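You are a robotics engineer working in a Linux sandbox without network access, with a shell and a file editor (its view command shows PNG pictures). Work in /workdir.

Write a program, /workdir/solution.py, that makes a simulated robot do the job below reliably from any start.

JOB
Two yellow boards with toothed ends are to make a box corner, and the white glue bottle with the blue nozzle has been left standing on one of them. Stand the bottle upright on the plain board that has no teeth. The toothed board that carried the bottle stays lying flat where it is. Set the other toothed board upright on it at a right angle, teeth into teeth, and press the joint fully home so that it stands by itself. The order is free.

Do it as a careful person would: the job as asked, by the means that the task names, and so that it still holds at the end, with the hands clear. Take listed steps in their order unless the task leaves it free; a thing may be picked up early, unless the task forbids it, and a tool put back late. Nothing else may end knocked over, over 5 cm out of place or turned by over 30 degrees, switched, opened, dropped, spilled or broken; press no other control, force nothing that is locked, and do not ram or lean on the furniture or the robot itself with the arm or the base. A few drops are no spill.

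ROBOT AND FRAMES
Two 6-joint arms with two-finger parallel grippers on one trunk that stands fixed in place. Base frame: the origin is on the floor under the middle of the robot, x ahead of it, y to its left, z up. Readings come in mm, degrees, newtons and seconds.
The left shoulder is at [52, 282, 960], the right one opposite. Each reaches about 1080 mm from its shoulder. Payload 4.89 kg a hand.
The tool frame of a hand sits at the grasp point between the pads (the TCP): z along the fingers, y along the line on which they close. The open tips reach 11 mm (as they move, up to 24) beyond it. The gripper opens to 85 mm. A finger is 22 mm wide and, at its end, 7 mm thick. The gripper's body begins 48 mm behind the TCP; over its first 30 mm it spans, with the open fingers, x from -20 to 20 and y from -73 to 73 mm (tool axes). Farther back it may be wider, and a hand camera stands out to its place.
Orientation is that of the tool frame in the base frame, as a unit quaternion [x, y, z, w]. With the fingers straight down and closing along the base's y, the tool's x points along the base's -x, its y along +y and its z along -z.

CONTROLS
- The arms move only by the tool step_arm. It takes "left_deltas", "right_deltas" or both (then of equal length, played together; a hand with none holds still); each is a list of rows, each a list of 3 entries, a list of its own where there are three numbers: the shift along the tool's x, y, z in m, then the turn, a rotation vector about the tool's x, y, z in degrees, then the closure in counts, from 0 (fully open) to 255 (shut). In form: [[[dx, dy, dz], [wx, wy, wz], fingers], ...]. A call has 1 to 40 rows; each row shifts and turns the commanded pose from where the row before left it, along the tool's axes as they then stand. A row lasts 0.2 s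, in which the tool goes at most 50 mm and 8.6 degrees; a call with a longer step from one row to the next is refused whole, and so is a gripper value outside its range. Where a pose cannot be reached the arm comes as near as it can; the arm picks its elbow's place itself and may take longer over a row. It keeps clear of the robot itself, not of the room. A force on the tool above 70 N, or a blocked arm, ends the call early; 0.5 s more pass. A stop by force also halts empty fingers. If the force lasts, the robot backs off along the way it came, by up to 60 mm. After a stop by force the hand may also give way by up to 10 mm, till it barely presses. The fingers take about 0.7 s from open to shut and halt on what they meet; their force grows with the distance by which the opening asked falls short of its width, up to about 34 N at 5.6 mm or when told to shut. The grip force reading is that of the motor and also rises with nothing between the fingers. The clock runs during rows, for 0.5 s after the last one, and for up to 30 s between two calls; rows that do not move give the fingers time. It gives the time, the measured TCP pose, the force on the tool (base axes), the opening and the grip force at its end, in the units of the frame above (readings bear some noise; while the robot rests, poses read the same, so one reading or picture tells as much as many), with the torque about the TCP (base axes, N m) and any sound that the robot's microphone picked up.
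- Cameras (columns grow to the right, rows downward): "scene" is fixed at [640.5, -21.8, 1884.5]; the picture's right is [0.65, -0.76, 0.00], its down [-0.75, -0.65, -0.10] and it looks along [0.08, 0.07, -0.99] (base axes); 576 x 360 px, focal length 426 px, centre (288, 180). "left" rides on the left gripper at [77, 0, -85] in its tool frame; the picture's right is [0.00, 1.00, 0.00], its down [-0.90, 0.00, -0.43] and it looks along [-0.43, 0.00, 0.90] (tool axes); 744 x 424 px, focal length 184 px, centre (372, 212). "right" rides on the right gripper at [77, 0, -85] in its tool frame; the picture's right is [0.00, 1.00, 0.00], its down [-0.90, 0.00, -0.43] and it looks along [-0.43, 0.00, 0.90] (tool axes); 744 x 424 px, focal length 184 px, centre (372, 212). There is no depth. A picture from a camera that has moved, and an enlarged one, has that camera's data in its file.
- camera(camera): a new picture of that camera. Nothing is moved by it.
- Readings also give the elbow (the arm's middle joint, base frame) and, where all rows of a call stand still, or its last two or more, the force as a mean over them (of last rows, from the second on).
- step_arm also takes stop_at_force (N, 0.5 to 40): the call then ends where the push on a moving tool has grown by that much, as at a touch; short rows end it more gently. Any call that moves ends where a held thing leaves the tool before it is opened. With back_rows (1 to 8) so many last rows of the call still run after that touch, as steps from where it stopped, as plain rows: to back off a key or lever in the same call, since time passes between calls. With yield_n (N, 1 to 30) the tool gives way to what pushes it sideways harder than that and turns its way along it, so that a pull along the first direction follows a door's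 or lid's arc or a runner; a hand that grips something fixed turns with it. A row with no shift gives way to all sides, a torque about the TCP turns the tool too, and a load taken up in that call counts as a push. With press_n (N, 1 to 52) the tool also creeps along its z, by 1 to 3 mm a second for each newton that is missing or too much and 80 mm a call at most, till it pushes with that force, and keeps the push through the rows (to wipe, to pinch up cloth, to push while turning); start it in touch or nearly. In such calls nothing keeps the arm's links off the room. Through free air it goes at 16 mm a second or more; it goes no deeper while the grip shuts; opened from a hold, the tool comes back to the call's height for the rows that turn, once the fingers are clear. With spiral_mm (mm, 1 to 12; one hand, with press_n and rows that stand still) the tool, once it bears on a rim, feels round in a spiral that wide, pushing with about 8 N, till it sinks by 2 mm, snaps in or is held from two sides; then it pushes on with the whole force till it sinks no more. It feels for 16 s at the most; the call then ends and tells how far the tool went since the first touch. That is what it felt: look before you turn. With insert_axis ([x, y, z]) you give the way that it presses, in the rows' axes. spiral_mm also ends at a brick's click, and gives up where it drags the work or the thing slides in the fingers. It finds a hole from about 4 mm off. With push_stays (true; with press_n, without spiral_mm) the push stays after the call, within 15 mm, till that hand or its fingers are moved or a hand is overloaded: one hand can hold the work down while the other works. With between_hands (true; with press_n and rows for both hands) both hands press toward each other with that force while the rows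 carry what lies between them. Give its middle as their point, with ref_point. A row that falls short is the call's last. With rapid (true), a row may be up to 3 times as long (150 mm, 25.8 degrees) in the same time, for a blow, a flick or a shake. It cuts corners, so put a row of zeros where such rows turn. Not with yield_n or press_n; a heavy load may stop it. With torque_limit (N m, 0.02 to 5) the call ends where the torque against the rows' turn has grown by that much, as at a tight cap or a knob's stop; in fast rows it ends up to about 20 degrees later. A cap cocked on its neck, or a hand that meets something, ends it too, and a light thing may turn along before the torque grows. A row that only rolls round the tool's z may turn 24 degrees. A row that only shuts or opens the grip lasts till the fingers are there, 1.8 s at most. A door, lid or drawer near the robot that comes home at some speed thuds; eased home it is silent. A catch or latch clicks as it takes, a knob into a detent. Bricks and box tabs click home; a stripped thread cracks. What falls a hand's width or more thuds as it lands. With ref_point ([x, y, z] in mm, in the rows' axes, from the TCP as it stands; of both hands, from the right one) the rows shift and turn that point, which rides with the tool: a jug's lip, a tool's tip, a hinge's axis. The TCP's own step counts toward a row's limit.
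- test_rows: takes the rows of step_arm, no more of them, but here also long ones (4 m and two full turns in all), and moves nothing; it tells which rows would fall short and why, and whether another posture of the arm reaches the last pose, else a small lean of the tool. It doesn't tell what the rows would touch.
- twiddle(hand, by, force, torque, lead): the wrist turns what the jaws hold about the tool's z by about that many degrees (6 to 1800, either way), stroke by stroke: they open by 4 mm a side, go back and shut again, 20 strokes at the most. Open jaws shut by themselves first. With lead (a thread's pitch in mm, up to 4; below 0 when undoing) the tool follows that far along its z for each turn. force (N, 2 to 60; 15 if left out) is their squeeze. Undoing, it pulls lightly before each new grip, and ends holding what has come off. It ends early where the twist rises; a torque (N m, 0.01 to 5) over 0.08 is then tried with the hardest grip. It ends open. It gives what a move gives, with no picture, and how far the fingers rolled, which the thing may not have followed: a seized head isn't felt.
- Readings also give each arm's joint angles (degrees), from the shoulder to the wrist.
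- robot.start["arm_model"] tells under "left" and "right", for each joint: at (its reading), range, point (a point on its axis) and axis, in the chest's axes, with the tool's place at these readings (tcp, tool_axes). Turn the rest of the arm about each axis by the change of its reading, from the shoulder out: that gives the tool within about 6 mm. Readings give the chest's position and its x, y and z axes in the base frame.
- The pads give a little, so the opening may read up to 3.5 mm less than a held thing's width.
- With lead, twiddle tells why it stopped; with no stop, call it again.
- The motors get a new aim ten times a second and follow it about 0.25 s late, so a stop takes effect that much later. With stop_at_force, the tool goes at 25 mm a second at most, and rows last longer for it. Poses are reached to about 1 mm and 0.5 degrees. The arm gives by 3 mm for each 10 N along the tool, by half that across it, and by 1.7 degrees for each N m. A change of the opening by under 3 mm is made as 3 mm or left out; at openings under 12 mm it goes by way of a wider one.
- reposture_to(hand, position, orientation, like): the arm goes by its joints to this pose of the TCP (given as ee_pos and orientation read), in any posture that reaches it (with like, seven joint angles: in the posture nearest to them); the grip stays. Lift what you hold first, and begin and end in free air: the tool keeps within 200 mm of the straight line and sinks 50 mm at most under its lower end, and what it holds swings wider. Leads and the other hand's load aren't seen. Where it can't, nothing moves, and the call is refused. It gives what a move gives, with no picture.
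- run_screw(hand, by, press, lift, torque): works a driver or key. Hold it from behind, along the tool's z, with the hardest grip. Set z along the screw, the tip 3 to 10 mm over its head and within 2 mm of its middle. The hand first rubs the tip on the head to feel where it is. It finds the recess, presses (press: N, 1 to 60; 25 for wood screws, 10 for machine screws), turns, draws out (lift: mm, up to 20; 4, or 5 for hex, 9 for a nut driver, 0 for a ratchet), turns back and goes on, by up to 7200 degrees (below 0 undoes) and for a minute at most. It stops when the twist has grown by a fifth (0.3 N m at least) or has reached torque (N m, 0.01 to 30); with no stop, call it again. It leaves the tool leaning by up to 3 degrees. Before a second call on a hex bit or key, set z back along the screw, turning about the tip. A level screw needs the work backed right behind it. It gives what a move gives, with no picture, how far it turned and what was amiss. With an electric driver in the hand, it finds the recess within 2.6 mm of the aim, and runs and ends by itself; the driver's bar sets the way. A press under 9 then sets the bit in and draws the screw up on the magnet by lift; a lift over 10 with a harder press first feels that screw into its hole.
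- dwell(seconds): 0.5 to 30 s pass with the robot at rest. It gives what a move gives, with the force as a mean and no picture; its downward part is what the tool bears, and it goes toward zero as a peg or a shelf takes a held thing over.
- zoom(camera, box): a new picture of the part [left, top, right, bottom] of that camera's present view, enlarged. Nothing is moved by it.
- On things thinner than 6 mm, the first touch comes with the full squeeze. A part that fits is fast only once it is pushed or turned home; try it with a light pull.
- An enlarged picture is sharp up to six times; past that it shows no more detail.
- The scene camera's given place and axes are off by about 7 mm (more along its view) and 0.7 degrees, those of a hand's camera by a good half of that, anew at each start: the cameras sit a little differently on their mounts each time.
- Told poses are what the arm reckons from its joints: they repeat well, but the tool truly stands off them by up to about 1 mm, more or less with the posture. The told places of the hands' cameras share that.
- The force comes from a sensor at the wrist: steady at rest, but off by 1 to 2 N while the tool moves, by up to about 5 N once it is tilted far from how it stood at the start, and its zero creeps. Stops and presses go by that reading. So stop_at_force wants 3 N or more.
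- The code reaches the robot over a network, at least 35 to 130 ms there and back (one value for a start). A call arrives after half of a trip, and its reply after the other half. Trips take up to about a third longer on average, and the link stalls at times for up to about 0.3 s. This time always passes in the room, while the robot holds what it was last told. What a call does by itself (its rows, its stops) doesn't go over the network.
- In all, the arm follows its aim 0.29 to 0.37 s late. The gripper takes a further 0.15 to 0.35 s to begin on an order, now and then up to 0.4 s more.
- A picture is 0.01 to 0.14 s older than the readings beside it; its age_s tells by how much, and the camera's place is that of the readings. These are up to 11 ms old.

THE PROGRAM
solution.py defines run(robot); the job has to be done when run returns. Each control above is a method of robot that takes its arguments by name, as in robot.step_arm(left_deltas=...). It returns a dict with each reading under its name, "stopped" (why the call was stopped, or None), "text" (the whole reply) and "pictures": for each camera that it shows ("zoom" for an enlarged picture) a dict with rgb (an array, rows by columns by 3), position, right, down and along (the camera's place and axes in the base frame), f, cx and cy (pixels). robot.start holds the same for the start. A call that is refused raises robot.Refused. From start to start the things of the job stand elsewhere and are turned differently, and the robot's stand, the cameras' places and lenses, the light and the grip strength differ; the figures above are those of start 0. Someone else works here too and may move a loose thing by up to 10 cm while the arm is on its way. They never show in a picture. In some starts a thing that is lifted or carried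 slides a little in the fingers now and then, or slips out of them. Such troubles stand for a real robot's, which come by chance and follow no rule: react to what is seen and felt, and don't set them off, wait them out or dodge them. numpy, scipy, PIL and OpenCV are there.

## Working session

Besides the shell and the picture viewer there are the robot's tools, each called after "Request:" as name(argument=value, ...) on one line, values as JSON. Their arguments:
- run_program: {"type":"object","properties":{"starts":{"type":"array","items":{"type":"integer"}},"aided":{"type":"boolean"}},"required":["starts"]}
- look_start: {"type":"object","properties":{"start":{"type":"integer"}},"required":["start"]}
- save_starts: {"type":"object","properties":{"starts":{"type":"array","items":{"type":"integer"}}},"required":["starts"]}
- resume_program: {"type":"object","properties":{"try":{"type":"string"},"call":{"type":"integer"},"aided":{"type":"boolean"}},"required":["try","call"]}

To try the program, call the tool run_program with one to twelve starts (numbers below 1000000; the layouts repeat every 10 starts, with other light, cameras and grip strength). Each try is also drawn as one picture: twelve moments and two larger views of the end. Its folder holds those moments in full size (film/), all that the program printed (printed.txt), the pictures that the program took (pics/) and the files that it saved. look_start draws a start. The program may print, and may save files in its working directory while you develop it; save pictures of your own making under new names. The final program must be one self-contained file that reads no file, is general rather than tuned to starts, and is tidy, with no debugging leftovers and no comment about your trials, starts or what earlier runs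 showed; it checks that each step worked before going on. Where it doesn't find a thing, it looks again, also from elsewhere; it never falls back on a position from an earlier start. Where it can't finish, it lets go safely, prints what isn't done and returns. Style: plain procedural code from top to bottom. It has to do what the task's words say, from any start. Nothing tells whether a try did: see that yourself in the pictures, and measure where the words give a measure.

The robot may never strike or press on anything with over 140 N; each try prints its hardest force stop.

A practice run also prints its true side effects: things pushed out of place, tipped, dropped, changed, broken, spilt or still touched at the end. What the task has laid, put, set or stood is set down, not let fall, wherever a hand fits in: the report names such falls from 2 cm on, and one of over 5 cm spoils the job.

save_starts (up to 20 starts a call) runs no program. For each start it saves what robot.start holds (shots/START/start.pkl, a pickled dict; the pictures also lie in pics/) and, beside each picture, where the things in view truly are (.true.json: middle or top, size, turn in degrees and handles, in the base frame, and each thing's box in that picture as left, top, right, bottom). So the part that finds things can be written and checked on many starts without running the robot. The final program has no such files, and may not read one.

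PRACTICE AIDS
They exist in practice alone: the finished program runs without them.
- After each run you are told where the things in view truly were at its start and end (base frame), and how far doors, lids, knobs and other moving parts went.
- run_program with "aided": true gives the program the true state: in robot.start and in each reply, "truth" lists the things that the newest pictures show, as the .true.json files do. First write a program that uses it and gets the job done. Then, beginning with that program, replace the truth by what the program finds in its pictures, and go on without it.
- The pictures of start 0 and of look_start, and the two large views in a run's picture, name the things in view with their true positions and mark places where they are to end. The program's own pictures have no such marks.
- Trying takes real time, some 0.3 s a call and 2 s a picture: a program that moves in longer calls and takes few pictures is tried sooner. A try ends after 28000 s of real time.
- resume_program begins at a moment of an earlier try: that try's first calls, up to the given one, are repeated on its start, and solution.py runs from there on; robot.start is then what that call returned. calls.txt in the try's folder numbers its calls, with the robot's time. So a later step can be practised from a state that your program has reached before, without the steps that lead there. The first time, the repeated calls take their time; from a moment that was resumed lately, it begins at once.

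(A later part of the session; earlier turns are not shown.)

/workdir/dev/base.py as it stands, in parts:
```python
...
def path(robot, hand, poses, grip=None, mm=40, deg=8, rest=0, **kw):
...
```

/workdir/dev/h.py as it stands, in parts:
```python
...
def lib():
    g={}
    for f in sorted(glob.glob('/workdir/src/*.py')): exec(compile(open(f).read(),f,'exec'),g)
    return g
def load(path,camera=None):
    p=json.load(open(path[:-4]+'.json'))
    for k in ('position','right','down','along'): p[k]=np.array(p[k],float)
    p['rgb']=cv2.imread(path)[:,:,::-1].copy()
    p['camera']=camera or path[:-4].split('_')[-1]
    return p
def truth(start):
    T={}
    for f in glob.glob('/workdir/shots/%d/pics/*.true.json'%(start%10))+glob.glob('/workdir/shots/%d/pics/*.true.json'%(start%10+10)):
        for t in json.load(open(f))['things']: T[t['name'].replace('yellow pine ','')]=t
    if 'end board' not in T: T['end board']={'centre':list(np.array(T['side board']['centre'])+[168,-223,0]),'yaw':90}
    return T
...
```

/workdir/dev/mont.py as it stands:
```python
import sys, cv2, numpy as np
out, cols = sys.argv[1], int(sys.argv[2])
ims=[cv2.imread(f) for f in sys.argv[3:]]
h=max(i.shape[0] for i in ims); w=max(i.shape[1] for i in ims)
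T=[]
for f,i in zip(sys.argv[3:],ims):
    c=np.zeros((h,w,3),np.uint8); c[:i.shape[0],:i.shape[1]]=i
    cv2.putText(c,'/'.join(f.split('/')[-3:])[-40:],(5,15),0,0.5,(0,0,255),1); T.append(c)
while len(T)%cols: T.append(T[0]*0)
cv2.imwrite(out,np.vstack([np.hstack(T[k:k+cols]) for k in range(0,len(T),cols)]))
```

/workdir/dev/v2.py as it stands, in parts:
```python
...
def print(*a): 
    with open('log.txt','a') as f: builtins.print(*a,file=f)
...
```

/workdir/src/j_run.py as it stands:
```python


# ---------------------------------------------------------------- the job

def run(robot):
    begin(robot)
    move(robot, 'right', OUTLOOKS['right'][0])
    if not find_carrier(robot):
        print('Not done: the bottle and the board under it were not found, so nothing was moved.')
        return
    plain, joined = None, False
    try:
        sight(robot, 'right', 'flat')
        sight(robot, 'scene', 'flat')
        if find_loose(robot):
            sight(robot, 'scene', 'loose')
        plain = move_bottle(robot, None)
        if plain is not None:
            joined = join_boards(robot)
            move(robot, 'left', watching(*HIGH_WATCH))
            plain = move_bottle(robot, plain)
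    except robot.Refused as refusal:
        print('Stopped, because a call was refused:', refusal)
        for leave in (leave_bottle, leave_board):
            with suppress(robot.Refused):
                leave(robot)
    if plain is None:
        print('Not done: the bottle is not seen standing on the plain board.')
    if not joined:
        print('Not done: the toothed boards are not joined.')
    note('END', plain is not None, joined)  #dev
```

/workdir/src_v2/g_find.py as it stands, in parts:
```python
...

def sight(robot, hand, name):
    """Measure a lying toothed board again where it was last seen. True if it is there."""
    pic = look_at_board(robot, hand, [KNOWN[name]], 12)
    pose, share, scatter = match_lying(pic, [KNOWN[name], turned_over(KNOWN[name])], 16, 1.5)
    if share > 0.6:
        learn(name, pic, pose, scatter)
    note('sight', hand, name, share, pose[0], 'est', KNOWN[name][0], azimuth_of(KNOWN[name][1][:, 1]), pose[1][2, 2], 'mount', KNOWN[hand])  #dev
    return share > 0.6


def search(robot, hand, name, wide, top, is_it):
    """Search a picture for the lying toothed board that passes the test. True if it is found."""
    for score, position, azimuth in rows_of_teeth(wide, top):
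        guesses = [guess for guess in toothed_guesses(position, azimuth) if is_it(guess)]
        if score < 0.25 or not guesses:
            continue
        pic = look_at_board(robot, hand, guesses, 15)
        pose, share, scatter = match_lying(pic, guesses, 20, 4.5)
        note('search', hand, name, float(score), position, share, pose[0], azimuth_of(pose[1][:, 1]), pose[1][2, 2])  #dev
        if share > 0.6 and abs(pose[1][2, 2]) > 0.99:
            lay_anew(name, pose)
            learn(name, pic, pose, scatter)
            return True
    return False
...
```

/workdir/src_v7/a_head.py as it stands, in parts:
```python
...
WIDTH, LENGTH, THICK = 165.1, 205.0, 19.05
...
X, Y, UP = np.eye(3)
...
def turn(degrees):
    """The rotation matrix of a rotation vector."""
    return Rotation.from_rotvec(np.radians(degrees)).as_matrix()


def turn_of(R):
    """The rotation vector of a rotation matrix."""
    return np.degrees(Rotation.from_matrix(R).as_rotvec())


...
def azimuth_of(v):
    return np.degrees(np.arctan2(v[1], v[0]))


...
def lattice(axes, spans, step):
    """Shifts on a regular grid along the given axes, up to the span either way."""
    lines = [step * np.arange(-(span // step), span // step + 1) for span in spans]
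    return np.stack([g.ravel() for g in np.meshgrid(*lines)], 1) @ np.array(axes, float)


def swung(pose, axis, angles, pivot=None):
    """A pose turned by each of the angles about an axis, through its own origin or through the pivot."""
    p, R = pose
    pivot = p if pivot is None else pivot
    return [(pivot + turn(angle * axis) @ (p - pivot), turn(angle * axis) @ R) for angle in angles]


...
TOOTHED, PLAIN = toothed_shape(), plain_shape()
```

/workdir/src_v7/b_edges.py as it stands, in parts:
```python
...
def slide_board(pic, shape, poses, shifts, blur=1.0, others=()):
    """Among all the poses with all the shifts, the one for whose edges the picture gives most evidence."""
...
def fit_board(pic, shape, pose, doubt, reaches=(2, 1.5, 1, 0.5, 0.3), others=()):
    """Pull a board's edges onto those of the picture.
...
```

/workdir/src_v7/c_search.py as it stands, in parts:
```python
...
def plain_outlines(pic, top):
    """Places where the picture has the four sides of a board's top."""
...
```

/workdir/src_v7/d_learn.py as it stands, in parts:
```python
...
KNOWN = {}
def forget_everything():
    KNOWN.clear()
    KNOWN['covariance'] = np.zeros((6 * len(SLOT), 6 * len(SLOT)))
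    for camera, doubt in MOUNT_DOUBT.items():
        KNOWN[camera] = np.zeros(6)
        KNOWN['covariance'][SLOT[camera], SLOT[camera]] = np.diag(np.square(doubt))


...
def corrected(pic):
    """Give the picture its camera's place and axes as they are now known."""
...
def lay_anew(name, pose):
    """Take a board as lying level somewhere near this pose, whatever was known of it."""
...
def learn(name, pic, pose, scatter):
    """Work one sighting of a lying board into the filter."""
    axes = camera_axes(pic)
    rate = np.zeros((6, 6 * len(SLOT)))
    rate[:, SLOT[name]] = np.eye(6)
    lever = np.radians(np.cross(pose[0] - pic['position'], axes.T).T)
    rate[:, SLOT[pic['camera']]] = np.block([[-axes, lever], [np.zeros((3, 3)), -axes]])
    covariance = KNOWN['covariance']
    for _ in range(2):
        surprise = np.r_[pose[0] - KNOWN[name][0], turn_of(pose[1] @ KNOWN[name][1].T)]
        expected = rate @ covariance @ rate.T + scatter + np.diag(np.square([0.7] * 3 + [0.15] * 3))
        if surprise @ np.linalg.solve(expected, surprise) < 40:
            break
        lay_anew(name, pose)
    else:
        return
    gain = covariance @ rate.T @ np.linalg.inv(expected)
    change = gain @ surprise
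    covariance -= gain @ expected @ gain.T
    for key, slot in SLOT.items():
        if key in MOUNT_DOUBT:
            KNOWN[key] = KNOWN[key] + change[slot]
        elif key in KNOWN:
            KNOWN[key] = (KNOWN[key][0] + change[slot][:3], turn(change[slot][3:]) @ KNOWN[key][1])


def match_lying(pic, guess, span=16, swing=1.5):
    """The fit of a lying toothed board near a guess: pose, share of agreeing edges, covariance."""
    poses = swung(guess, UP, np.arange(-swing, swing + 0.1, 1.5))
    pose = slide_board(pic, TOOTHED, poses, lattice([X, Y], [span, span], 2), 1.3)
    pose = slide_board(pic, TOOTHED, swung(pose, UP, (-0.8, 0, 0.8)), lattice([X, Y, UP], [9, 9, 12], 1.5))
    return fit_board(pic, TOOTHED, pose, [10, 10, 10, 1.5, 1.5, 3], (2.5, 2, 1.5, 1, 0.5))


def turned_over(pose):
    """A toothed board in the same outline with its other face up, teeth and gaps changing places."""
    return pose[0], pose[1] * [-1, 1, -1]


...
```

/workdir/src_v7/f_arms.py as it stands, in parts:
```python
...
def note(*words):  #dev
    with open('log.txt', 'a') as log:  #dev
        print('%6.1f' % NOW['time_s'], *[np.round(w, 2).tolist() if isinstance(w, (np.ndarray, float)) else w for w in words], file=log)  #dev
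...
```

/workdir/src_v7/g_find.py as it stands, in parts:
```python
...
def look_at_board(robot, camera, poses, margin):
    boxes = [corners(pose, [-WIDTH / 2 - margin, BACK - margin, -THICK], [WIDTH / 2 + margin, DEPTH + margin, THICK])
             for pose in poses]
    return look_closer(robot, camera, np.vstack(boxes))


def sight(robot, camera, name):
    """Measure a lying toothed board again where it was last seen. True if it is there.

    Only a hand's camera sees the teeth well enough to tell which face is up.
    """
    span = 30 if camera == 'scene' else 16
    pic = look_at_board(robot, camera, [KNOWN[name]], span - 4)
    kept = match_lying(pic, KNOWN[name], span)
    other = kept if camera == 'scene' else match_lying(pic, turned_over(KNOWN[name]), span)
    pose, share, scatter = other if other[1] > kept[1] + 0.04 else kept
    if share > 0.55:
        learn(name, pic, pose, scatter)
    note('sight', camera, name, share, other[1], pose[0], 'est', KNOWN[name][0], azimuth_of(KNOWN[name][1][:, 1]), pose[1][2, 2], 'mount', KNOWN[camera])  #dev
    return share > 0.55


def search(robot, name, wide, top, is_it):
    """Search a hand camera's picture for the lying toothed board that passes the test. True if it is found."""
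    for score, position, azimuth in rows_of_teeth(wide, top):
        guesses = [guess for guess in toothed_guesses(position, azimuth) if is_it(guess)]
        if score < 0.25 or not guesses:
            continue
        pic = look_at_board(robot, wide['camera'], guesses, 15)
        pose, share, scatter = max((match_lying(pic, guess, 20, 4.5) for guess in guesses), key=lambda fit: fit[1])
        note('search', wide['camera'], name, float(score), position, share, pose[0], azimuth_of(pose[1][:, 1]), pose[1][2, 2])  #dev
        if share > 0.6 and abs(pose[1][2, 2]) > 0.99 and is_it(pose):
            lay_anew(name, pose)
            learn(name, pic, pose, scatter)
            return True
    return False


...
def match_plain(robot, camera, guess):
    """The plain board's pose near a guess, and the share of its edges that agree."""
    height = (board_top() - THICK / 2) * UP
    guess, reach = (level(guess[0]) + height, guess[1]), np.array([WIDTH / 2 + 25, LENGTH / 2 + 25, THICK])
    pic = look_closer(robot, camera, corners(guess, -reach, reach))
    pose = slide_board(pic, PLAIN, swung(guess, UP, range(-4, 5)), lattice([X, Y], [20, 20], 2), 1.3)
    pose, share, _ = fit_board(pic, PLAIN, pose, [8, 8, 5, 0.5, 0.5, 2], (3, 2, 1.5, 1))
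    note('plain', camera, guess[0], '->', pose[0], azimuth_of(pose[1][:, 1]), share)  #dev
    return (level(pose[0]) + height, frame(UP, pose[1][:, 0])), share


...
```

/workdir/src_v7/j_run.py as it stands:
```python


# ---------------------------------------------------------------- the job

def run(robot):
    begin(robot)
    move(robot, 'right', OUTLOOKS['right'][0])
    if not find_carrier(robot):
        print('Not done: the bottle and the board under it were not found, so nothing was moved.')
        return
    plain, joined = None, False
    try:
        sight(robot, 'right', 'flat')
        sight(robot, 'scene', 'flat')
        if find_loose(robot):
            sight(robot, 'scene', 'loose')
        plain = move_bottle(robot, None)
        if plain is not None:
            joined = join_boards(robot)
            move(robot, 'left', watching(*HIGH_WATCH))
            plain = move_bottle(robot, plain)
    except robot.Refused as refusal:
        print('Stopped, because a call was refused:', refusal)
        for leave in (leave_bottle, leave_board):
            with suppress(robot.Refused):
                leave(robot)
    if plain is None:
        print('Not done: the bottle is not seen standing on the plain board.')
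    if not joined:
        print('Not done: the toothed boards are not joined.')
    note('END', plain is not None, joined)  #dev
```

```bash
cd /workdir; python3 dev/scan2.py 040 041; grep -E "sight|search" runs/039_start202/log.txt | cut -c1-130; echo; grep -E "upright|joint" runs/038_start209/log.txt | cut -c1-140 | sed -n 1,70p
```

```text
040_start223 205.8 sight 0.66; survey x6; blind x2; lean 7; joint x13
040_start224 152.8 sight 0.53
040_start229 146.1 sight 0.61; fl 0.71
040_start232 235.8 sight 0.70; survey x6
040_start233 147.7 joint x13
041_start235 157.2 joint x14
041_start239 144.0 sight 0.54
041_start240 158.4 ['111s z21:-19']
041_start241 146.8 ['103s z23:-22']
041_start243 171.3 ['104s z25:-25', '113s z25:-25']; joint x18
041_start244 213.3 sight 0.58; survey x5; lean 10
041_start245 137.9 sight 0.70
   3.6 search left flat 0.56 [740.0, -100.0, 880.48] 0.86 [749.57, -101.42, 879.97] -89.82 1.0
   3.6 sight right flat 0.84 0.6 [754.2, -98.14, 876.9] est [749.76, -100.79, 877.28] -89.86 1.0 mount [-1.52, 0.6, -2.88, 0.38, -
   3.6 sight scene flat 0.59 0.59 [748.91, -96.41, 869.06] est [749.98, -100.05, 876.87] -89.69 1.0 mount [0.03, 0.86, -7.26, -0.2
   6.6 search right loose 0.55 [920.0, -136.0, 876.87] 0.99 [918.65, -135.73, 876.59] 90.31 1.0
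   6.6 sight scene loose 0.77 0.77 [909.76, -143.3, 874.43] est [910.25, -143.19, 874.72] 88.31 1.0 mount [-1.67, 0.18, -6.94, -0.
  15.0 sight left flat 0.97 0.78 [745.92, -103.78, 878.31] est [748.88, -102.91, 878.36] -89.88 1.0 mount [0.37, -0.79, 2.56, 0.2,
  18.3 sight left flat 0.77 0.66 [748.58, -102.81, 878.65] est [748.55, -102.74, 878.47] -89.94 1.0 mount [0.71, -0.71, 2.44, 0.18
  63.1 sight right loose 0.95 0.83 [916.98, -139.1, 878.11] est [916.92, -139.15, 878.03] 90.08 1.0 mount [-2.67, 1.75, -4.68, 0.5
  67.0 sight left flat 0.98 0.88 [748.59, -102.84, 879.38] est [748.55, -102.75, 878.82] -89.91 1.0 mount [0.73, -1.1, 2.27, 0.16,
  69.7 sight left flat 0.92 0.74 [748.39, -103.21, 878.82] est [748.51, -102.73, 878.9] -89.91 1.0 mount [0.75, -1.31, 2.14, 0.14,
  73.2 sight right loose 0.96 0.96 [915.29, -136.75, 878.53] est [915.64, -138.43, 878.16] 90.07 1.0 mount [-3.29, 0.82, -5.19, 0.
  76.8 sight right loose 0.95 0.81 [914.81, -139.74, 878.94] est [915.09, -138.89, 878.36] 89.99 1.0 mount [-2.28, 0.42, -5.64, 0.
  81.3 sight right loose 0.93 0.87 [915.38, -138.24, 877.49] est [915.03, -138.64, 878.27] 89.95 1.0 mount [-1.7, 0.49, -5.74, 0.4

  95.0 upright [-169.58, 33.26, 3.12] -> [-169.57, 31.77, 3.48] [0.19, -0.32, 0.21] 0.96 165.0 depth 13.78
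  97.4 upright [-112.79, 31.98, 3.68] -> [-113.6, 33.31, 2.8] [-0.11, -0.03, 0.01] 0.97 115.5 depth 12.91
  99.8 upright [-57.68, 33.9, 4.59] -> [-56.4, 32.75, 5.59] [-0.08, 0.17, -0.16] 0.94 89.5 depth 13.9
 102.1 upright [1.01, 32.5, 4.39] -> [0.79, 33.06, 4.2] [0.26, 0.26, -0.08] 0.96 76.5 depth 13.72
 105.4 upright [0.75, 32.03, 0.7] -> [0.37, 32.32, 0.66] [0.35, 0.09, -0.07] 0.94 73.56 depth 13.58
 110.4 upright [0.37, 32.32, 0.66] -> [0.43, 32.58, 0.72] [0.36, 0.06, -0.09] 0.94 74.12 depth 30.44
 112.2 upright [0.54, 32.78, 23.02] -> [0.43, 32.59, 23.24] [0.33, 0.04, -0.04] 0.91 103.5 depth 30.66
 112.2 joint [0.43, 32.77, 22.63] flat [697.2, -103.58, 879.66] 0.96
 115.7 upright [-0.26, 2.97, 23.13] -> [-0.25, 3.16, 22.88] [0.35, -0.03, -0.03] 0.95 110.5 depth 30.42
 115.7 joint [-0.25, 2.98, 22.86] flat [697.19, -103.75, 879.68] 0.93
 117.7 upright [-0.35, 2.99, 21.36] -> [-0.33, 2.95, 21.61] [0.35, -0.09, -0.05] 0.96 110.0 depth 30.66
 117.7 joint [-0.34, 3.06, 21.59] flat [697.18, -103.64, 879.69] 0.96
 120.5 upright [-0.54, 3.39, 19.59] -> [-0.56, 3.17, 19.22] [0.24, 0.07, -0.14] 0.97 107.0 depth 30.29
 120.5 joint [-0.42, 3.09, 19.23] flat [697.32, -103.72, 879.68] 0.92
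 122.2 upright [-0.42, 2.76, 19.74] -> [-0.3, 3.06, 19.81] [0.36, -0.01, -0.19] 0.95 98.0 depth 30.36
 122.2 joint [-0.4, 3.13, 19.78] flat [697.22, -103.66, 879.71] 0.95
 124.0 upright [-0.69, 3.13, 23.48] -> [-0.72, 3.1, 23.66] [0.39, -0.02, -0.1] 0.94 108.94 depth 30.54
 124.0 joint [-0.75, 3.12, 23.68] flat [697.19, -103.64, 879.69] 0.95
 125.9 upright [0.95, 3.12, 20.88] -> [0.91, 3.08, 21.06] [0.42, 0.03, -0.09] 0.91 99.32 depth 30.72
 125.9 joint [0.94, 3.03, 21.04] flat [697.22, -103.69, 879.71] 0.9
 127.8 upright [-0.46, 2.93, 20.74] -> [-0.3, 3.11, 20.52] [0.41, -0.12, -0.12] 0.95 98.55 depth 30.51
 127.8 joint [-0.33, 3.13, 20.54] flat [697.19, -103.67, 879.69] 0.96
 129.8 upright [0.27, 2.43, 21.34] -> [0.22, 2.38, 21.46] [0.45, 0.04, -0.16] 0.9 90.1 depth 30.62
 129.8 joint [0.27, 2.37, 21.43] flat [697.23, -103.68, 879.71] 0.96
 132.5 upright [0.87, 3.2, 19.53] -> [0.7, 3.1, 19.12] [0.34, -0.12, -0.15] 0.96 102.5 depth 30.21
 132.5 joint [0.78, 3.07, 19.15] flat [697.31, -103.71, 879.68] 0.93
 134.3 upright [0.78, 2.83, 19.65] -> [0.92, 2.92, 20.01] [0.5, 0.11, -0.23] 0.88 93.0 depth 30.57
 134.3 joint [0.85, 2.95, 19.98] flat [697.24, -103.68, 879.71] 0.93
 136.0 upright [0.35, 2.75, 23.29] -> [0.66, 3.0, 23.23] [0.52, 0.01, -0.19] 0.88 93.5 depth 30.51
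 136.0 joint [0.65, 3.06, 23.23] flat [697.23, -103.63, 879.7] 0.94
 138.0 upright [-1.74, 2.85, 20.94] -> [-1.77, 2.85, 20.95] [0.18, -0.39, 0.42] 0.89 96.89 depth 30.53
 138.0 joint [-1.83, 2.8, 20.97] flat [697.18, -103.68, 879.69] 0.96
 139.9 upright [0.39, 3.69, 20.87] -> [0.18, 3.56, 20.71] [-0.21, 0.33, -0.21] 0.9 91.5 depth 30.37
 139.9 joint [0.24, 3.54, 20.69] flat [697.23, -103.69, 879.71] 0.93
 142.0 upright [-0.56, 2.84, 21.5] -> [-0.66, 2.87, 21.54] [-0.24, -0.1, -0.11] 0.91 99.41 depth 30.42
 142.0 joint [-0.7, 2.91, 21.54] flat [697.19, -103.65, 879.71] 0.95
 143.9 upright [-0.7, 3.01, 21.64] -> [-0.7, 2.94, 21.55] [-0.27, -0.14, -0.02] 0.92 101.5 depth 30.33
 143.9 joint [-0.7, 2.93, 21.57] flat [697.18, -103.66, 879.7] 0.94
 145.8 upright [0.49, 2.53, 20.27] -> [0.62, 2.78, 20.59] [-0.24, 0.19, -0.19] 0.89 93.33 depth 30.65
 145.8 joint [0.69, 2.77, 20.58] flat [697.25, -103.67, 879.71] 0.95
 147.8 upright [-1.11, 3.07, 21.28] -> [-0.99, 3.0, 21.05] [-0.28, -0.1, -0.11] 0.94 108.94 depth 30.42
 147.8 joint [-1.04, 2.98, 21.08] flat [697.2, -103.69, 879.68] 0.93
 149.7 upright [0.26, 2.88, 20.77] -> [0.3, 2.86, 20.82] [-0.3, 0.3, -0.2] 0.91 92.0 depth 30.46
 149.7 joint [0.35, 2.87, 20.79] flat [697.25, -103.68, 879.71] 0.95
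 151.7 upright [-0.05, 3.37, 21.39] -> [-0.37, 3.43, 21.63] [-0.25, 0.08, -0.18] 0.89 95.0 depth 30.7
 151.7 joint [-0.42, 3.45, 21.64] flat [697.2, -103.66, 879.69] 0.96
 154.4 upright [-0.55, 3.75, 19.54] -> [-0.48, 3.58, 19.19] [-0.27, 0.03, -0.15] 0.97 108.0 depth 30.35
 154.4 joint [-0.37, 3.53, 19.22] flat [697.31, -103.71, 879.66] 0.92
 156.2 upright [-0.03, 3.33, 19.62] -> [-0.08, 3.65, 19.75] [-0.26, 0.09, -0.19] 0.91 89.41 depth 30.48
 156.2 joint [-0.16, 3.69, 19.71] flat [697.23, -103.67, 879.7] 0.93
 157.9 upright [-0.36, 3.99, 23.21] -> [-0.31, 3.68, 23.48] [-0.22, 0.08, -0.17] 0.9 101.5 depth 30.75
 157.9 joint [-0.33, 3.69, 23.5] flat [697.21, -103.66, 879.68] 0.94
 159.9 upright [-0.54, 2.19, 21.5] -> [-0.56, 2.34, 20.97] [-0.25, -0.12, -0.08] 0.92 100.5 depth 30.21
 159.9 joint [-0.58, 2.3, 20.97] flat [697.19, -103.69, 879.67] 0.95
 161.9 upright [0.12, 2.91, 20.47] -> [0.08, 2.97, 20.8] [-0.28, -0.01, -0.1] 0.94 95.33 depth 30.54
 161.9 joint [0.11, 2.98, 20.77] flat [697.22, -103.68, 879.71] 0.94
 164.6 upright [-0.09, 3.28, 16.07] -> [0.05, 3.16, 15.67] [-0.24, 0.21, -0.26] 0.98 76.0 depth 30.14
 164.6 joint [0.03, 3.07, 15.67] flat [697.2, -103.78, 879.71] 0.88
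 167.1 upright [0.02, 3.57, 9.87] -> [-0.06, 3.46, 9.71] [-0.22, 0.16, -0.21] 0.95 49.5 depth 29.99
 167.1 joint [-0.05, 3.43, 9.73] flat [697.21, -103.81, 879.7] 0.98
 169.3 upright [0.45, 0.06, 9.23] -> [0.46, 0.1, 9.27] [-0.32, 0.12, -0.12] 0.96 54.5 depth 30.03
 169.3 joint [0.26, 0.2, 9.27] flat [697.01, -103.71, 879.7] 0.99
 182.9 upright [0.0, 0.0, 9.0] -> [-0.75, -0.05, 0.01] [-0.0, -0.01, 0.06] 0.98 30.0 depth -34.22
 182.9 joint [-0.04, 0.37, 0.07] flat [697.72, -103.29, 879.63] 0.97
```

```bash
cd /workdir; for r in 040_start224 041_start239 041_start244 040_start229 040_start223 040_start232 041_start245 038_start201; do echo $r; awk '$2=="sight" && $5<0.72' runs/$r/log.txt | cut -c1-170; done; echo; grep -E "held|survey|plain|bottle|two v|heard" runs/040_start223/log.txt | cut -c1-140 | head -60
```

```text
040_start224
   3.5 sight scene flat 0.53 0.53 [635.6, -158.57, 868.11] est [642.61, -153.25, 881.5] -90.24 1.0 mount [0.0, 0.0, 0.0, 0.0, 0.0, 0.0]
041_start239
   3.5 sight scene flat 0.54 0.54 [688.75, -97.53, 870.02] est [701.86, -105.93, 880.71] -89.86 1.0 mount [0.0, 0.0, 0.0, 0.0, 0.0, 0.0]
041_start244
   3.5 sight scene flat 0.58 0.58 [632.91, -131.32, 865.3] est [650.14, -150.35, 877.91] -90.01 1.0 mount [1.36, -5.36, 0.77, 0.9, -0.11, 0.07]
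040_start229
   4.0 sight scene flat 0.61 0.61 [712.04, -102.28, 882.87] est [698.97, -101.75, 877.1] -89.95 1.0 mount [1.14, -0.66, 5.31, 0.15, 0.36, 1.43]
040_start223
  70.0 sight left flat 0.66 0.57 [696.39, -105.24, 877.76] est [696.59, -103.19, 878.74] -90.03 1.0 mount [0.28, -1.87, -0.71, 0.0, -0.19, 0.28]
040_start232
   3.3 sight right flat 0.7 0.57 [740.94, -95.88, 880.76] est [739.52, -100.71, 879.77] -89.8 1.0 mount [-1.6, -0.13, -1.01, -0.01, -0.24, -0.62]
041_start245
   3.5 sight right flat 0.7 0.48 [698.79, -150.99, 879.41] est [694.16, -152.51, 878.75] -89.89 1.0 mount [-2.37, -0.33, -1.46, 0.48, 0.14, 0.01]
038_start201
   7.1 sight scene loose 0.71 0.67 [867.91, -190.79, 880.99] est [867.93, -190.95, 879.77] 89.91 1.0 mount [-2.32, 2.84, -4.19, 0.27, -0.23, 0.15]

  10.4 plain left [762.0, 276.0, 877.41] -> [759.54, 279.68, 878.53] -149.68 0.32
  10.4 plain left [884.0, 50.0, 877.41] -> [880.65, 48.3, 880.87] -179.89 0.47
  10.4 plain scene [732.0, 222.0, 877.41] -> [727.08, 201.83, 877.79] 167.52 0.17
  10.4 plain scene [920.0, 258.0, 877.41] -> [917.72, 258.04, 877.62] 89.92 0.45
  10.4 survey None [713.72, 26.81, 883.27]
  16.8 plain left [762.0, 276.0, 877.41] -> [762.26, 276.7, 877.71] -151.95 0.75
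  16.8 plain left [786.0, 230.0, 877.41] -> [778.12, 247.04, 877.35] -152.06 0.33
  16.8 plain scene [760.0, 280.0, 877.41] -> [763.51, 276.42, 876.71] -152.1 0.93
  16.8 survey [763.51, 276.42, 877.41] [712.42, 25.35, 883.85]
  25.0 two views [709.92, 30.38, 887.55] 0.3
  28.5 bottle [709.47, 29.46, 888.17] 0.21
  31.2 bottle [709.23, 32.95, 889.09] 0.16
  33.1 bottle [709.02, 32.25, 888.13] 0.1
  35.6 held [7.97, -0.72, -72.81, 0.83] 0.1
  37.1 held [7.85, -0.92, -73.14, 0.63] 0.1
  38.9 held [14.1, -0.29, -85.12, -1.81] 0.17
  40.4 held [14.14, -0.27, -84.95, -2.12] 0.18
  42.2 held [18.63, -0.61, -96.64, -5.82] 0.21
  43.5 held [18.08, -0.41, -96.65, -6.7] 0.21
  45.3 held [18.68, -0.48, -96.96, -6.17] 0.23
  47.1 held [19.75, -0.22, -97.22, -5.24] 0.25
  48.9 held [18.54, -0.31, -96.61, -6.79] 0.26
  50.7 held [18.06, -0.13, -96.98, -7.17] 0.27
  62.0 plain left [763.51, 276.42, 878.48] -> [761.64, 276.73, 878.66] -151.99 0.79
  62.0 survey [761.64, 276.73, 878.48] [752.92, 194.82, 884.16]
  66.5 two views [749.94, 197.86, 887.88] 0.36
  70.0 bottle [750.05, 196.29, 887.71] 0.33
  72.7 bottle [749.76, 198.94, 888.51] 0.25
  74.6 bottle [749.41, 199.48, 888.52] 0.13
  77.2 held [4.45, -0.77, -71.59, -1.12] 0.13
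  78.6 held [3.9, -0.86, -71.5, -1.36] 0.13
  80.5 held [6.5, -0.22, -72.05, 0.4] 0.12
  82.3 held [4.56, -0.48, -71.7, -0.98] 0.14
  83.9 held [4.16, -0.63, -71.73, -1.32] 0.13
  83.9 plain right [761.64, 276.73, 878.74] -> [761.84, 277.25, 878.59] -152.04 0.88
  96.2 plain left [761.64, 276.73, 878.74] -> [761.39, 277.06, 879.31] -152.02 0.71
  96.2 plain scene [761.64, 276.73, 878.74] -> [762.14, 276.89, 877.95] -152.1 0.94
  96.2 survey [762.14, 276.89, 878.74] [766.06, 270.88, 884.41]
 179.9 heard: snap
 199.8 plain left [762.14, 276.89, 879.11] -> [760.1, 279.45, 880.33] -150.65 0.33
 199.8 plain scene [762.14, 276.89, 879.11] -> [760.03, 281.2, 879.08] -153.34 0.16
 199.8 plain left [924.0, 242.0, 879.11] -> [917.66, 240.79, 879.23] -179.97 0.48
 199.8 plain left [762.0, 284.0, 879.11] -> [759.78, 281.81, 880.75] -149.15 0.3
 199.8 plain scene [744.0, 228.0, 879.11] -> [732.02, 207.67, 878.5] 168.38 0.2
 199.8 plain scene [920.0, 260.0, 879.11] -> [916.58, 258.89, 879.15] 89.96 0.44
 199.8 survey None [766.23, 273.26, 884.86]
 205.8 plain left [762.0, 276.0, 879.11] -> [761.37, 277.33, 879.36] -152.01 0.73
 205.8 plain left [718.0, 250.0, 879.11] -> [735.74, 269.71, 880.06] -155.15 0.17
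 205.8 plain scene [758.0, 280.0, 879.11] -> [761.98, 277.08, 878.57] -152.06 0.95
 205.8 survey [761.98, 277.08, 879.11] [765.73, 271.34, 884.68]
```

```bash
cd /workdir; grep -B3 -A6 -E "held .* -?(8|9|10)\.[0-9]+\] " runs/041_start244/log.txt | cut -c1-150 | head -40; python3 - <<'E'
import glob,numpy as np
for name in ('flat','loose'):
    v=[float(l.split()[4]) for f in glob.glob('/workdir/runs/0[34][0-9]_start*/log.txt') for l in open(f) if ' sight scene '+name in l]
    print(name,len(v),np.histogram(v,[0,.55,.65,.7,.75,.8,.85,.9,1.01])[0])
E
```

```text
  63.1 move left [688.4, 92.6, 942.1] off [-0.04, 0.06, 0.32] [0.07, 0.24, 0.05] F [0.8, 0.8, 0.1] w 85.2 
  63.1 bottle [686.64, 85.27, 868.44] 0.44
  65.5 move left [688.5, 92.9, 942.4] off [0.1, 0.3, 0.3] [-0.17, 0.07, 0.07] F [-0.8, 1.9, 0.2] w 44.4 
  65.5 held [-2.16, 1.65, -73.31, -9.87] 0.16
  67.7 move left [688.4, 92.2, 974.4] off [-0.1, -0.7, -0.06] [0.23, -0.23, 0.18] F [0.1, 0.4, -3.4] w 44.0 
  67.7 held [-4.65, 1.23, -73.17, -2.23] 0.11
  71.0 move left [688.6, 92.7, 943.3] off [0.2, 0.5, 16.9] [0.04, -0.08, 0.17] F [0.0, 1.1, -0.7] w 44.0 stopped in row 12 (left hand): the force on t
  72.5 move left [688.6, 92.7, 943.3] off [0.0, 0.0, 0.0] [-0.01, -0.1, -0.12] F [-0.2, 0.4, -0.1] w 85.2 
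  76.0 move left [716.5, 197.0, 1219.2] off [0.54, -0.41, 0.05] [0.01, 0.1, 0.12] F [-0.4, 0.2, -1.0] w 85.2 
  80.4 move left [600.0, 221.0, 1230.6] off [0.0, 1.0, 0.6] [-0.05, 0.32, -0.36] F [1.1, 0.5, 1.5] w 85.2 
flat 117 [ 2  9  0  2  2  3  7 92]
loose 113 [ 0  0  0  3 10  8 33 59]
```

```bash
cd /workdir; awk '$1>22 && $1<112' runs/041_start244/log.txt | grep -E "held|survey|bottle|two v|heard|stopped" | cut -c1-120; ls runs/040_start223/pics/*.png | sed -n 11,22p; python3 dev/mont.py m.png 2 $(ls runs/040_start223/pics/*.png | sed -n 11,16p)
```

```text
  23.3 bottle [659.3, -18.57, 888.57] 0.14
  25.7 held [6.37, -0.76, -73.1, -0.67] 0.13
  27.2 held [6.56, -0.65, -73.14, -0.5] 0.12
  29.6 held [9.55, -0.67, -86.16, -1.76] 0.11
  31.1 held [10.07, -0.29, -86.31, -1.43] 0.11
  33.5 held [10.5, 0.14, -100.27, 1.52] 0.21
  35.0 held [10.37, 0.18, -100.24, 1.88] 0.18
  36.8 held [10.56, 0.27, -100.85, 1.89] 0.19
  38.4 held [10.7, -0.0, -100.71, 1.14] 0.21
  41.7 move left [685.0, 121.5, 970.2] off [0.0, -0.2, 17.5] [0.0, 0.0, 0.0] F [-0.6, 1.0, 1.8] w 41.2 stopped in row 12
  51.2 survey [744.53, 404.93, 879.5] [675.14, 91.17, 883.57]
  54.9 two views [686.0, 84.58, 867.96] 0.41
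  58.6 bottle [686.82, 86.32, 870.05] 0.25
  61.2 bottle [686.89, 86.75, 869.78] 0.33
  63.1 bottle [686.64, 85.27, 868.44] 0.44
  65.5 held [-2.16, 1.65, -73.31, -9.87] 0.16
  67.7 held [-4.65, 1.23, -73.17, -2.23] 0.11
  71.0 move left [688.6, 92.7, 943.3] off [0.2, 0.5, 16.9] [0.04, -0.08, 0.17] F [0.0, 1.1, -0.7] w 44.0 stopped in row 
  80.4 survey [744.5, 404.51, 879.62] [678.95, 100.67, 882.56]
  84.9 two views [688.05, 94.31, 869.42] 0.34
  88.3 bottle [688.03, 93.65, 869.58] 0.25
  91.1 bottle [687.84, 96.11, 870.35] 0.16
  92.9 bottle [687.75, 96.36, 870.18] 0.14
  94.7 held [2.85, -0.4, -72.61, -2.19] 0.13
  96.5 held [3.36, -0.46, -72.43, -1.6] 0.12
  98.2 held [3.29, -0.4, -72.52, -1.91] 0.13
 100.0 held [3.1, -0.74, -72.81, -2.32] 0.14
 101.7 held [2.71, -0.67, -72.66, -2.5] 0.13
 103.5 held [2.52, -0.79, -72.82, -2.77] 0.15
 105.2 held [2.55, -0.8, -72.74, -2.81] 0.15
 106.9 held [1.98, -0.65, -72.77, -2.94] 0.14
 108.6 held [2.9, -1.07, -72.83, -2.64] 0.15
 110.3 held [2.73, -1.09, -72.99, -2.47] 0.16
runs/040_start223/pics/014_left.png
runs/040_start223/pics/015_zoom.png
runs/040_start223/pics/016_zoom.png
runs/040_start223/pics/017_scene.png
runs/040_start223/pics/018_zoom.png
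runs/040_start223/pics/019_zoom.png
runs/040_start223/pics/020_left.png
runs/040_start223/pics/021_zoom.png
runs/040_start223/pics/023_left.png
runs/040_start223/pics/024_zoom.png
runs/040_start223/pics/026_zoom.png
runs/040_start223/pics/027_scene.png
```

View /workdir/m.png

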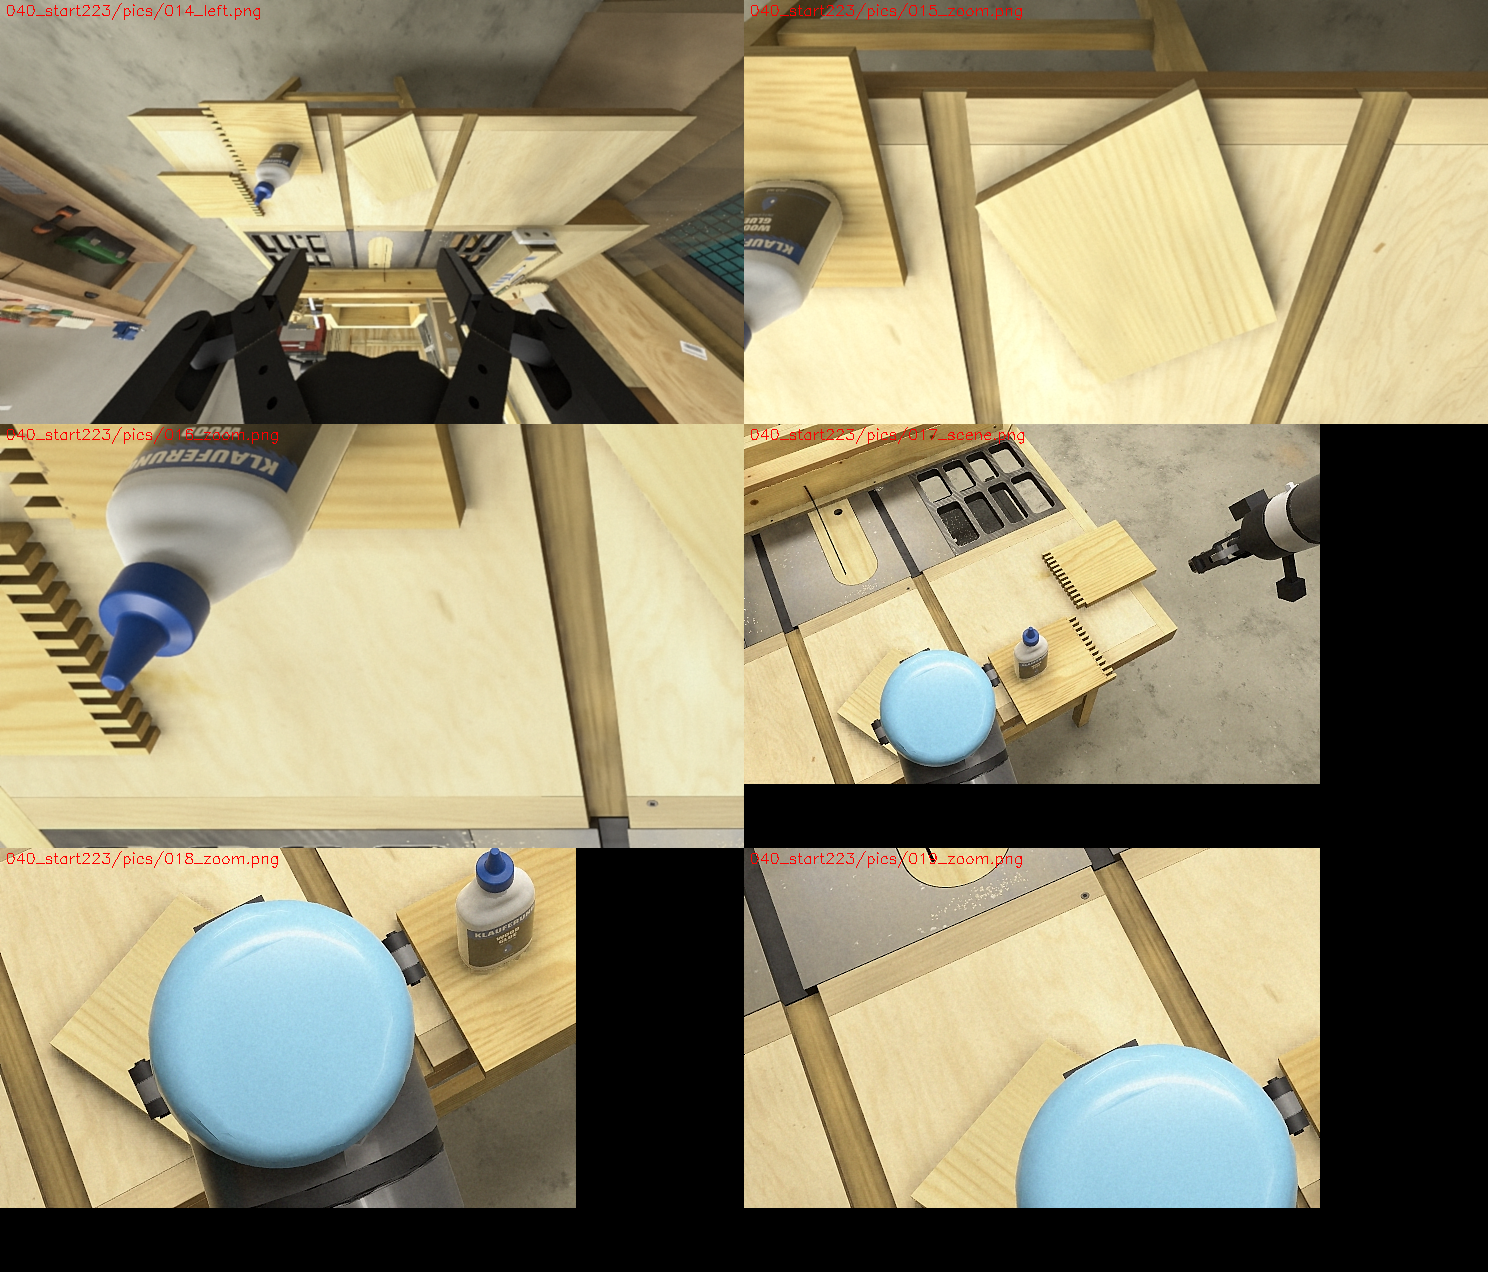

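```bash
cd /workdir; cat > dev/t63.py <<'E'
import sys; sys.path.insert(0,'dev')
from h import *
import ast
from multiprocessing import Pool
g=lib(); globals().update({k:v for k,v in g.items() if not k.startswith('__')})
def one(d):
    L=open(d+'/log.txt').read().splitlines()
    k=[i for i,l in enumerate(L) if ' plain left' in l]
    if not k: return None
    l=L[k[0]]
    guess=np.array(ast.literal_eval(re.search(r'plain left (\[.*?\])',l).group(1)))
    P=sorted(glob.glob(d+'/pics/*.png')); n=[i for i,f in enumerate(P) if f.endswith('_left.png') and not f.endswith('000_left.png')]
    j=n[sum(' first spot' in x for x in L[:k[0]]) and 1]
    if not P[j+1].endswith('zoom.png'): return None
    forget_everything()
    wide=corrected(load(P[j],'left')); pic=corrected(load(P[j+1],'left'))
    found=plain_outlines(wide,guess[2]+THICK/2)
    _,pos,az=min(found,key=lambda f:np.linalg.norm(f[1]-guess))
    G=(pos,turn(az*UP))
    pose = slide_board(pic, PLAIN, swung(G, UP, range(-4, 5)), lattice([X, Y], [20, 20], 2), 1.3)
    a = fit_board(pic, PLAIN, pose, [8, 8, 5, 0.5, 0.5, 2], (3, 2, 1.5, 1))
    t=time.time()
    starts=[slide_board(pic, PLAIN, [p], lattice([X, Y], [20, 20], 2), 1.3) for p in swung(G, UP, range(-4, 5))]
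    b=max((fit_board(pic, PLAIN, s, [8, 8, 5, 0.5, 0.5, 2], (3, 2, 1.5, 1)) for s in starts),key=lambda f:f[1])
    T=np.array(truth(int(d.split('start')[1]))['uncut blank']['centre'])
    return d[5:],a[1],b[1],np.linalg.norm((a[0][0]-T)[:2]),np.linalg.norm((b[0][0]-T)[:2]),time.time()-t
if __name__=='__main__':
    D=sorted(glob.glob('runs/03[1-9]_start*')+glob.glob('runs/04[01]_start*'))
    R=[r for r in Pool(4).map(one,[d for d in D if os.path.exists(d+'/log.txt')]) if r]
    for r in R:
        if r[1]<0.75 or r[4]>8: print(r[0],np.array(r[1:]))
    v=np.array([r[1:] for r in R]); print(len(v),np.percentile(v,[0,5,50,100],axis=0))
E
python3 dev/t63.py
```

```text
031_start59 [0.95 0.95 8.96 8.95 0.31]
031_start63 [0.29 0.94 0.48 3.04 0.29]
031_start65 [0.91 0.91 9.97 9.97 0.4 ]
031_start66 [0.7  0.71 4.74 4.74 0.43]
033_start72 [0.68 0.69 3.74 3.54 0.36]
033_start73 [0.29 0.83 9.91 4.04 0.36]
033_start74 [0.68 0.97 3.09 3.62 0.24]
033_start75 [ 0.48  0.88 24.87  2.36  0.3 ]
033_start79 [0.63 0.95 8.5  5.78 0.39]
034_start83 [0.35 0.93 3.55 1.2  0.29]
034_start85 [ 0.9   0.9  11.35 11.34  0.13]
034_start88 [0.65 0.91 5.55 1.8  0.36]
034_start89 [0.93 0.94 8.7  8.7  0.3 ]
034_start90 [ 0.93  0.93 10.25 10.25  0.35]
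035_start146 [0.7  0.71 2.88 2.89 0.34]
035_start152 [ 0.69  0.96 11.83  6.81  0.24]
035_start159 [ 0.89  0.89 11.02 11.01  0.32]
037_start3 [0.9  0.9  9.85 9.84 0.33]
037_start6 [0.74 0.74 3.63 3.6  0.43]
038_start201 [0.85 0.85 8.26 8.25 0.17]
038_start202 [ 0.68  0.69 11.89 11.88  0.38]
038_start206 [0.75 0.75 8.34 8.34 0.42]
038_start208 [ 0.92  0.92 11.13 11.12  0.59]
038_start211 [ 0.94  0.95 10.6  10.6   0.34]
039_start202 [0.7  0.96 6.77 2.39 0.31]
039_start216 [0.59 0.6  7.75 8.11 0.17]
040_start225 [ 0.55  0.89 22.41  3.74  0.36]
040_start228 [  0.32   0.35 479.86 483.05   0.34]
040_start232 [ 0.95  0.95 10.78 10.79  0.36]
110 [[  0.29   0.35   0.48   0.49   0.12]
 [  0.57   0.72   0.89   0.93   0.15]
 [  0.92   0.93   5.27   5.1    0.31]
 [  0.98   0.99 479.86 483.05   0.59]]
```

```bash
cd /workdir; python3 - <<'E'
def sub(path, old, new):
    t=open(path).read(); assert t.count(old)==1,(path,old); open(path,'w').write(t.replace(old,new))
sub('src/d_learn.py','''    """Work one sighting of a lying board into the filter."""''','''    """Work one sighting of a lying board into the filter. False if it is at odds with what is known."""''')
sub('src/d_learn.py','''    for _ in range(2):
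        surprise = np.r_[pose[0] - KNOWN[name][0], turn_of(pose[1] @ KNOWN[name][1].T)]
        expected = rate @ covariance @ rate.T + scatter + np.diag(np.square([0.7] * 3 + [0.15] * 3))
        if surprise @ np.linalg.solve(expected, surprise) < 40:
            break
        lay_anew(name, pose)
    else:
        return
''','''    surprise = np.r_[pose[0] - KNOWN[name][0], turn_of(pose[1] @ KNOWN[name][1].T)]
    expected = rate @ covariance @ rate.T + scatter + np.diag(np.square([0.7] * 3 + [0.15] * 3))
    if surprise @ np.linalg.solve(expected, surprise) > 40:
        return False
''')
sub('src/d_learn.py','''turn(change[slot][3:]) @ KNOWN[key][1])
''','''turn(change[slot][3:]) @ KNOWN[key][1])
    return True
''')
t=open('src/g_find.py').read()
a=t.index('def sight('); b=t.index('def search(')
t=t[:a]+'''def sight(robot, hand, name):
    """Measure a lying toothed board again where it was last seen. True if it is there."""
    pic = look_at_board(robot, hand, [KNOWN[name]], 12)
    kept, other = (match_lying(pic, guess) for guess in (KNOWN[name], turned_over(KNOWN[name])))
    pose, share, scatter = other if other[1] > kept[1] + 0.04 else kept
    if share > 0.55 and not learn(name, pic, pose, scatter):
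        note('anew', hand, name)  #dev
        lay_anew(name, pose)
        learn(name, pic, pose, scatter)
    note('sight', hand, name, share, other[1], pose[0], 'est', KNOWN[name][0], azimuth_of(KNOWN[name][1][:, 1]), pose[1][2, 2], 'mount', KNOWN[hand])  #dev
    return share > 0.55


def align_scene_camera(robot, name):
    """Learn how the scene camera sits on its mount, from a board that a hand's camera has measured."""
    pic = look_at_board(robot, 'scene', [KNOWN[name]], 26)
    pose, share, scatter = match_lying(pic, KNOWN[name], 30)
    if share > 0.72:
        learn(name, pic, pose, scatter)
    note('align', name, share, pose[0] - KNOWN[name][0], KNOWN['scene'])  #dev


'''+t[b:]
open('src/g_find.py','w').write(t)
sub('src/g_find.py','''    pose = slide_board(pic, PLAIN, swung(guess, UP, range(-4, 5)), lattice([X, Y], [20, 20], 2), 1.3)
    pose, share, _ = fit_board(pic, PLAIN, pose, [8, 8, 5, 0.5, 0.5, 2], (3, 2, 1.5, 1))
''','''    shifts = lattice([X, Y], [20, 20], 2)
    starts = [slide_board(pic, PLAIN, [pose], shifts, 1.3) for pose in swung(guess, UP, range(-4, 5))]
    fits = [fit_board(pic, PLAIN, start, [8, 8, 5, 0.5, 0.5, 2], (3, 2, 1.5, 1)) for start in starts]
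    pose, share, _ = max(fits, key=lambda fit: fit[1])
''')
sub('src/j_run.py',"sight(robot, 'scene', 'flat')","align_scene_camera(robot, 'flat')")
sub('src/j_run.py',"sight(robot, 'scene', 'loose')","align_scene_camera(robot, 'loose')")
E
python3 dev/build.py
python3 - <<'E'
# false-positive check: with multi-start, how well do wrong outlines fit as a plain board?
import sys; sys.path.insert(0,'/workdir/dev')
from h import *
os.chdir('/workdir')
from multiprocessing import Pool
g=lib(); globals().update({k:v for k,v in g.items() if not k.startswith('__')})
out=[]
for d in sorted(glob.glob('runs/03[1-9]_start*')+glob.glob('runs/04[01]_start*')):
    if not os.path.exists(d+'/log.txt'): continue
    T=np.array(truth(int(d.split('start')[1]))['uncut blank']['centre'])
    for l in open(d+'/log.txt'):
        if ' plain ' in l:
            v=[float(x) for x in re.findall(r'-?\d+\.?\d*',l)]
            e=np.hypot(v[4]-T[0],v[5]-T[1])
            if e>18: out.append((v[-1],d[5:],l.split()[2],v[4:6],round(e)))
for o in sorted(out)[::-1][:12]: print(o)
E
```

```text
1308 lines
(0.61, '038_start202', 'left', [926.55, -240.06], 732)
(0.48, '040_start223', 'left', [917.66, 240.79], 160)
(0.47, '040_start223', 'left', [880.65, 48.3], 258)
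(0.45, '040_start223', 'scene', [917.72, 258.04], 157)
(0.44, '040_start223', 'scene', [916.58, 258.89], 156)
(0.4, '034_start83', 'left', [883.14, 47.79], 259)
(0.4, '031_start63', 'left', [884.64, 45.8], 262)
(0.38, '035_start93', 'left', [887.01, 47.38], 261)
(0.37, '040_start228', 'left', [714.84, -140.76], 471)
(0.33, '040_start223', 'left', [778.12, 247.04], 34)
(0.26, '033_start73', 'left', [884.7, 49.46], 259)
(0.24, '031_start66', 'left', [714.3, 244.39], 171)
```

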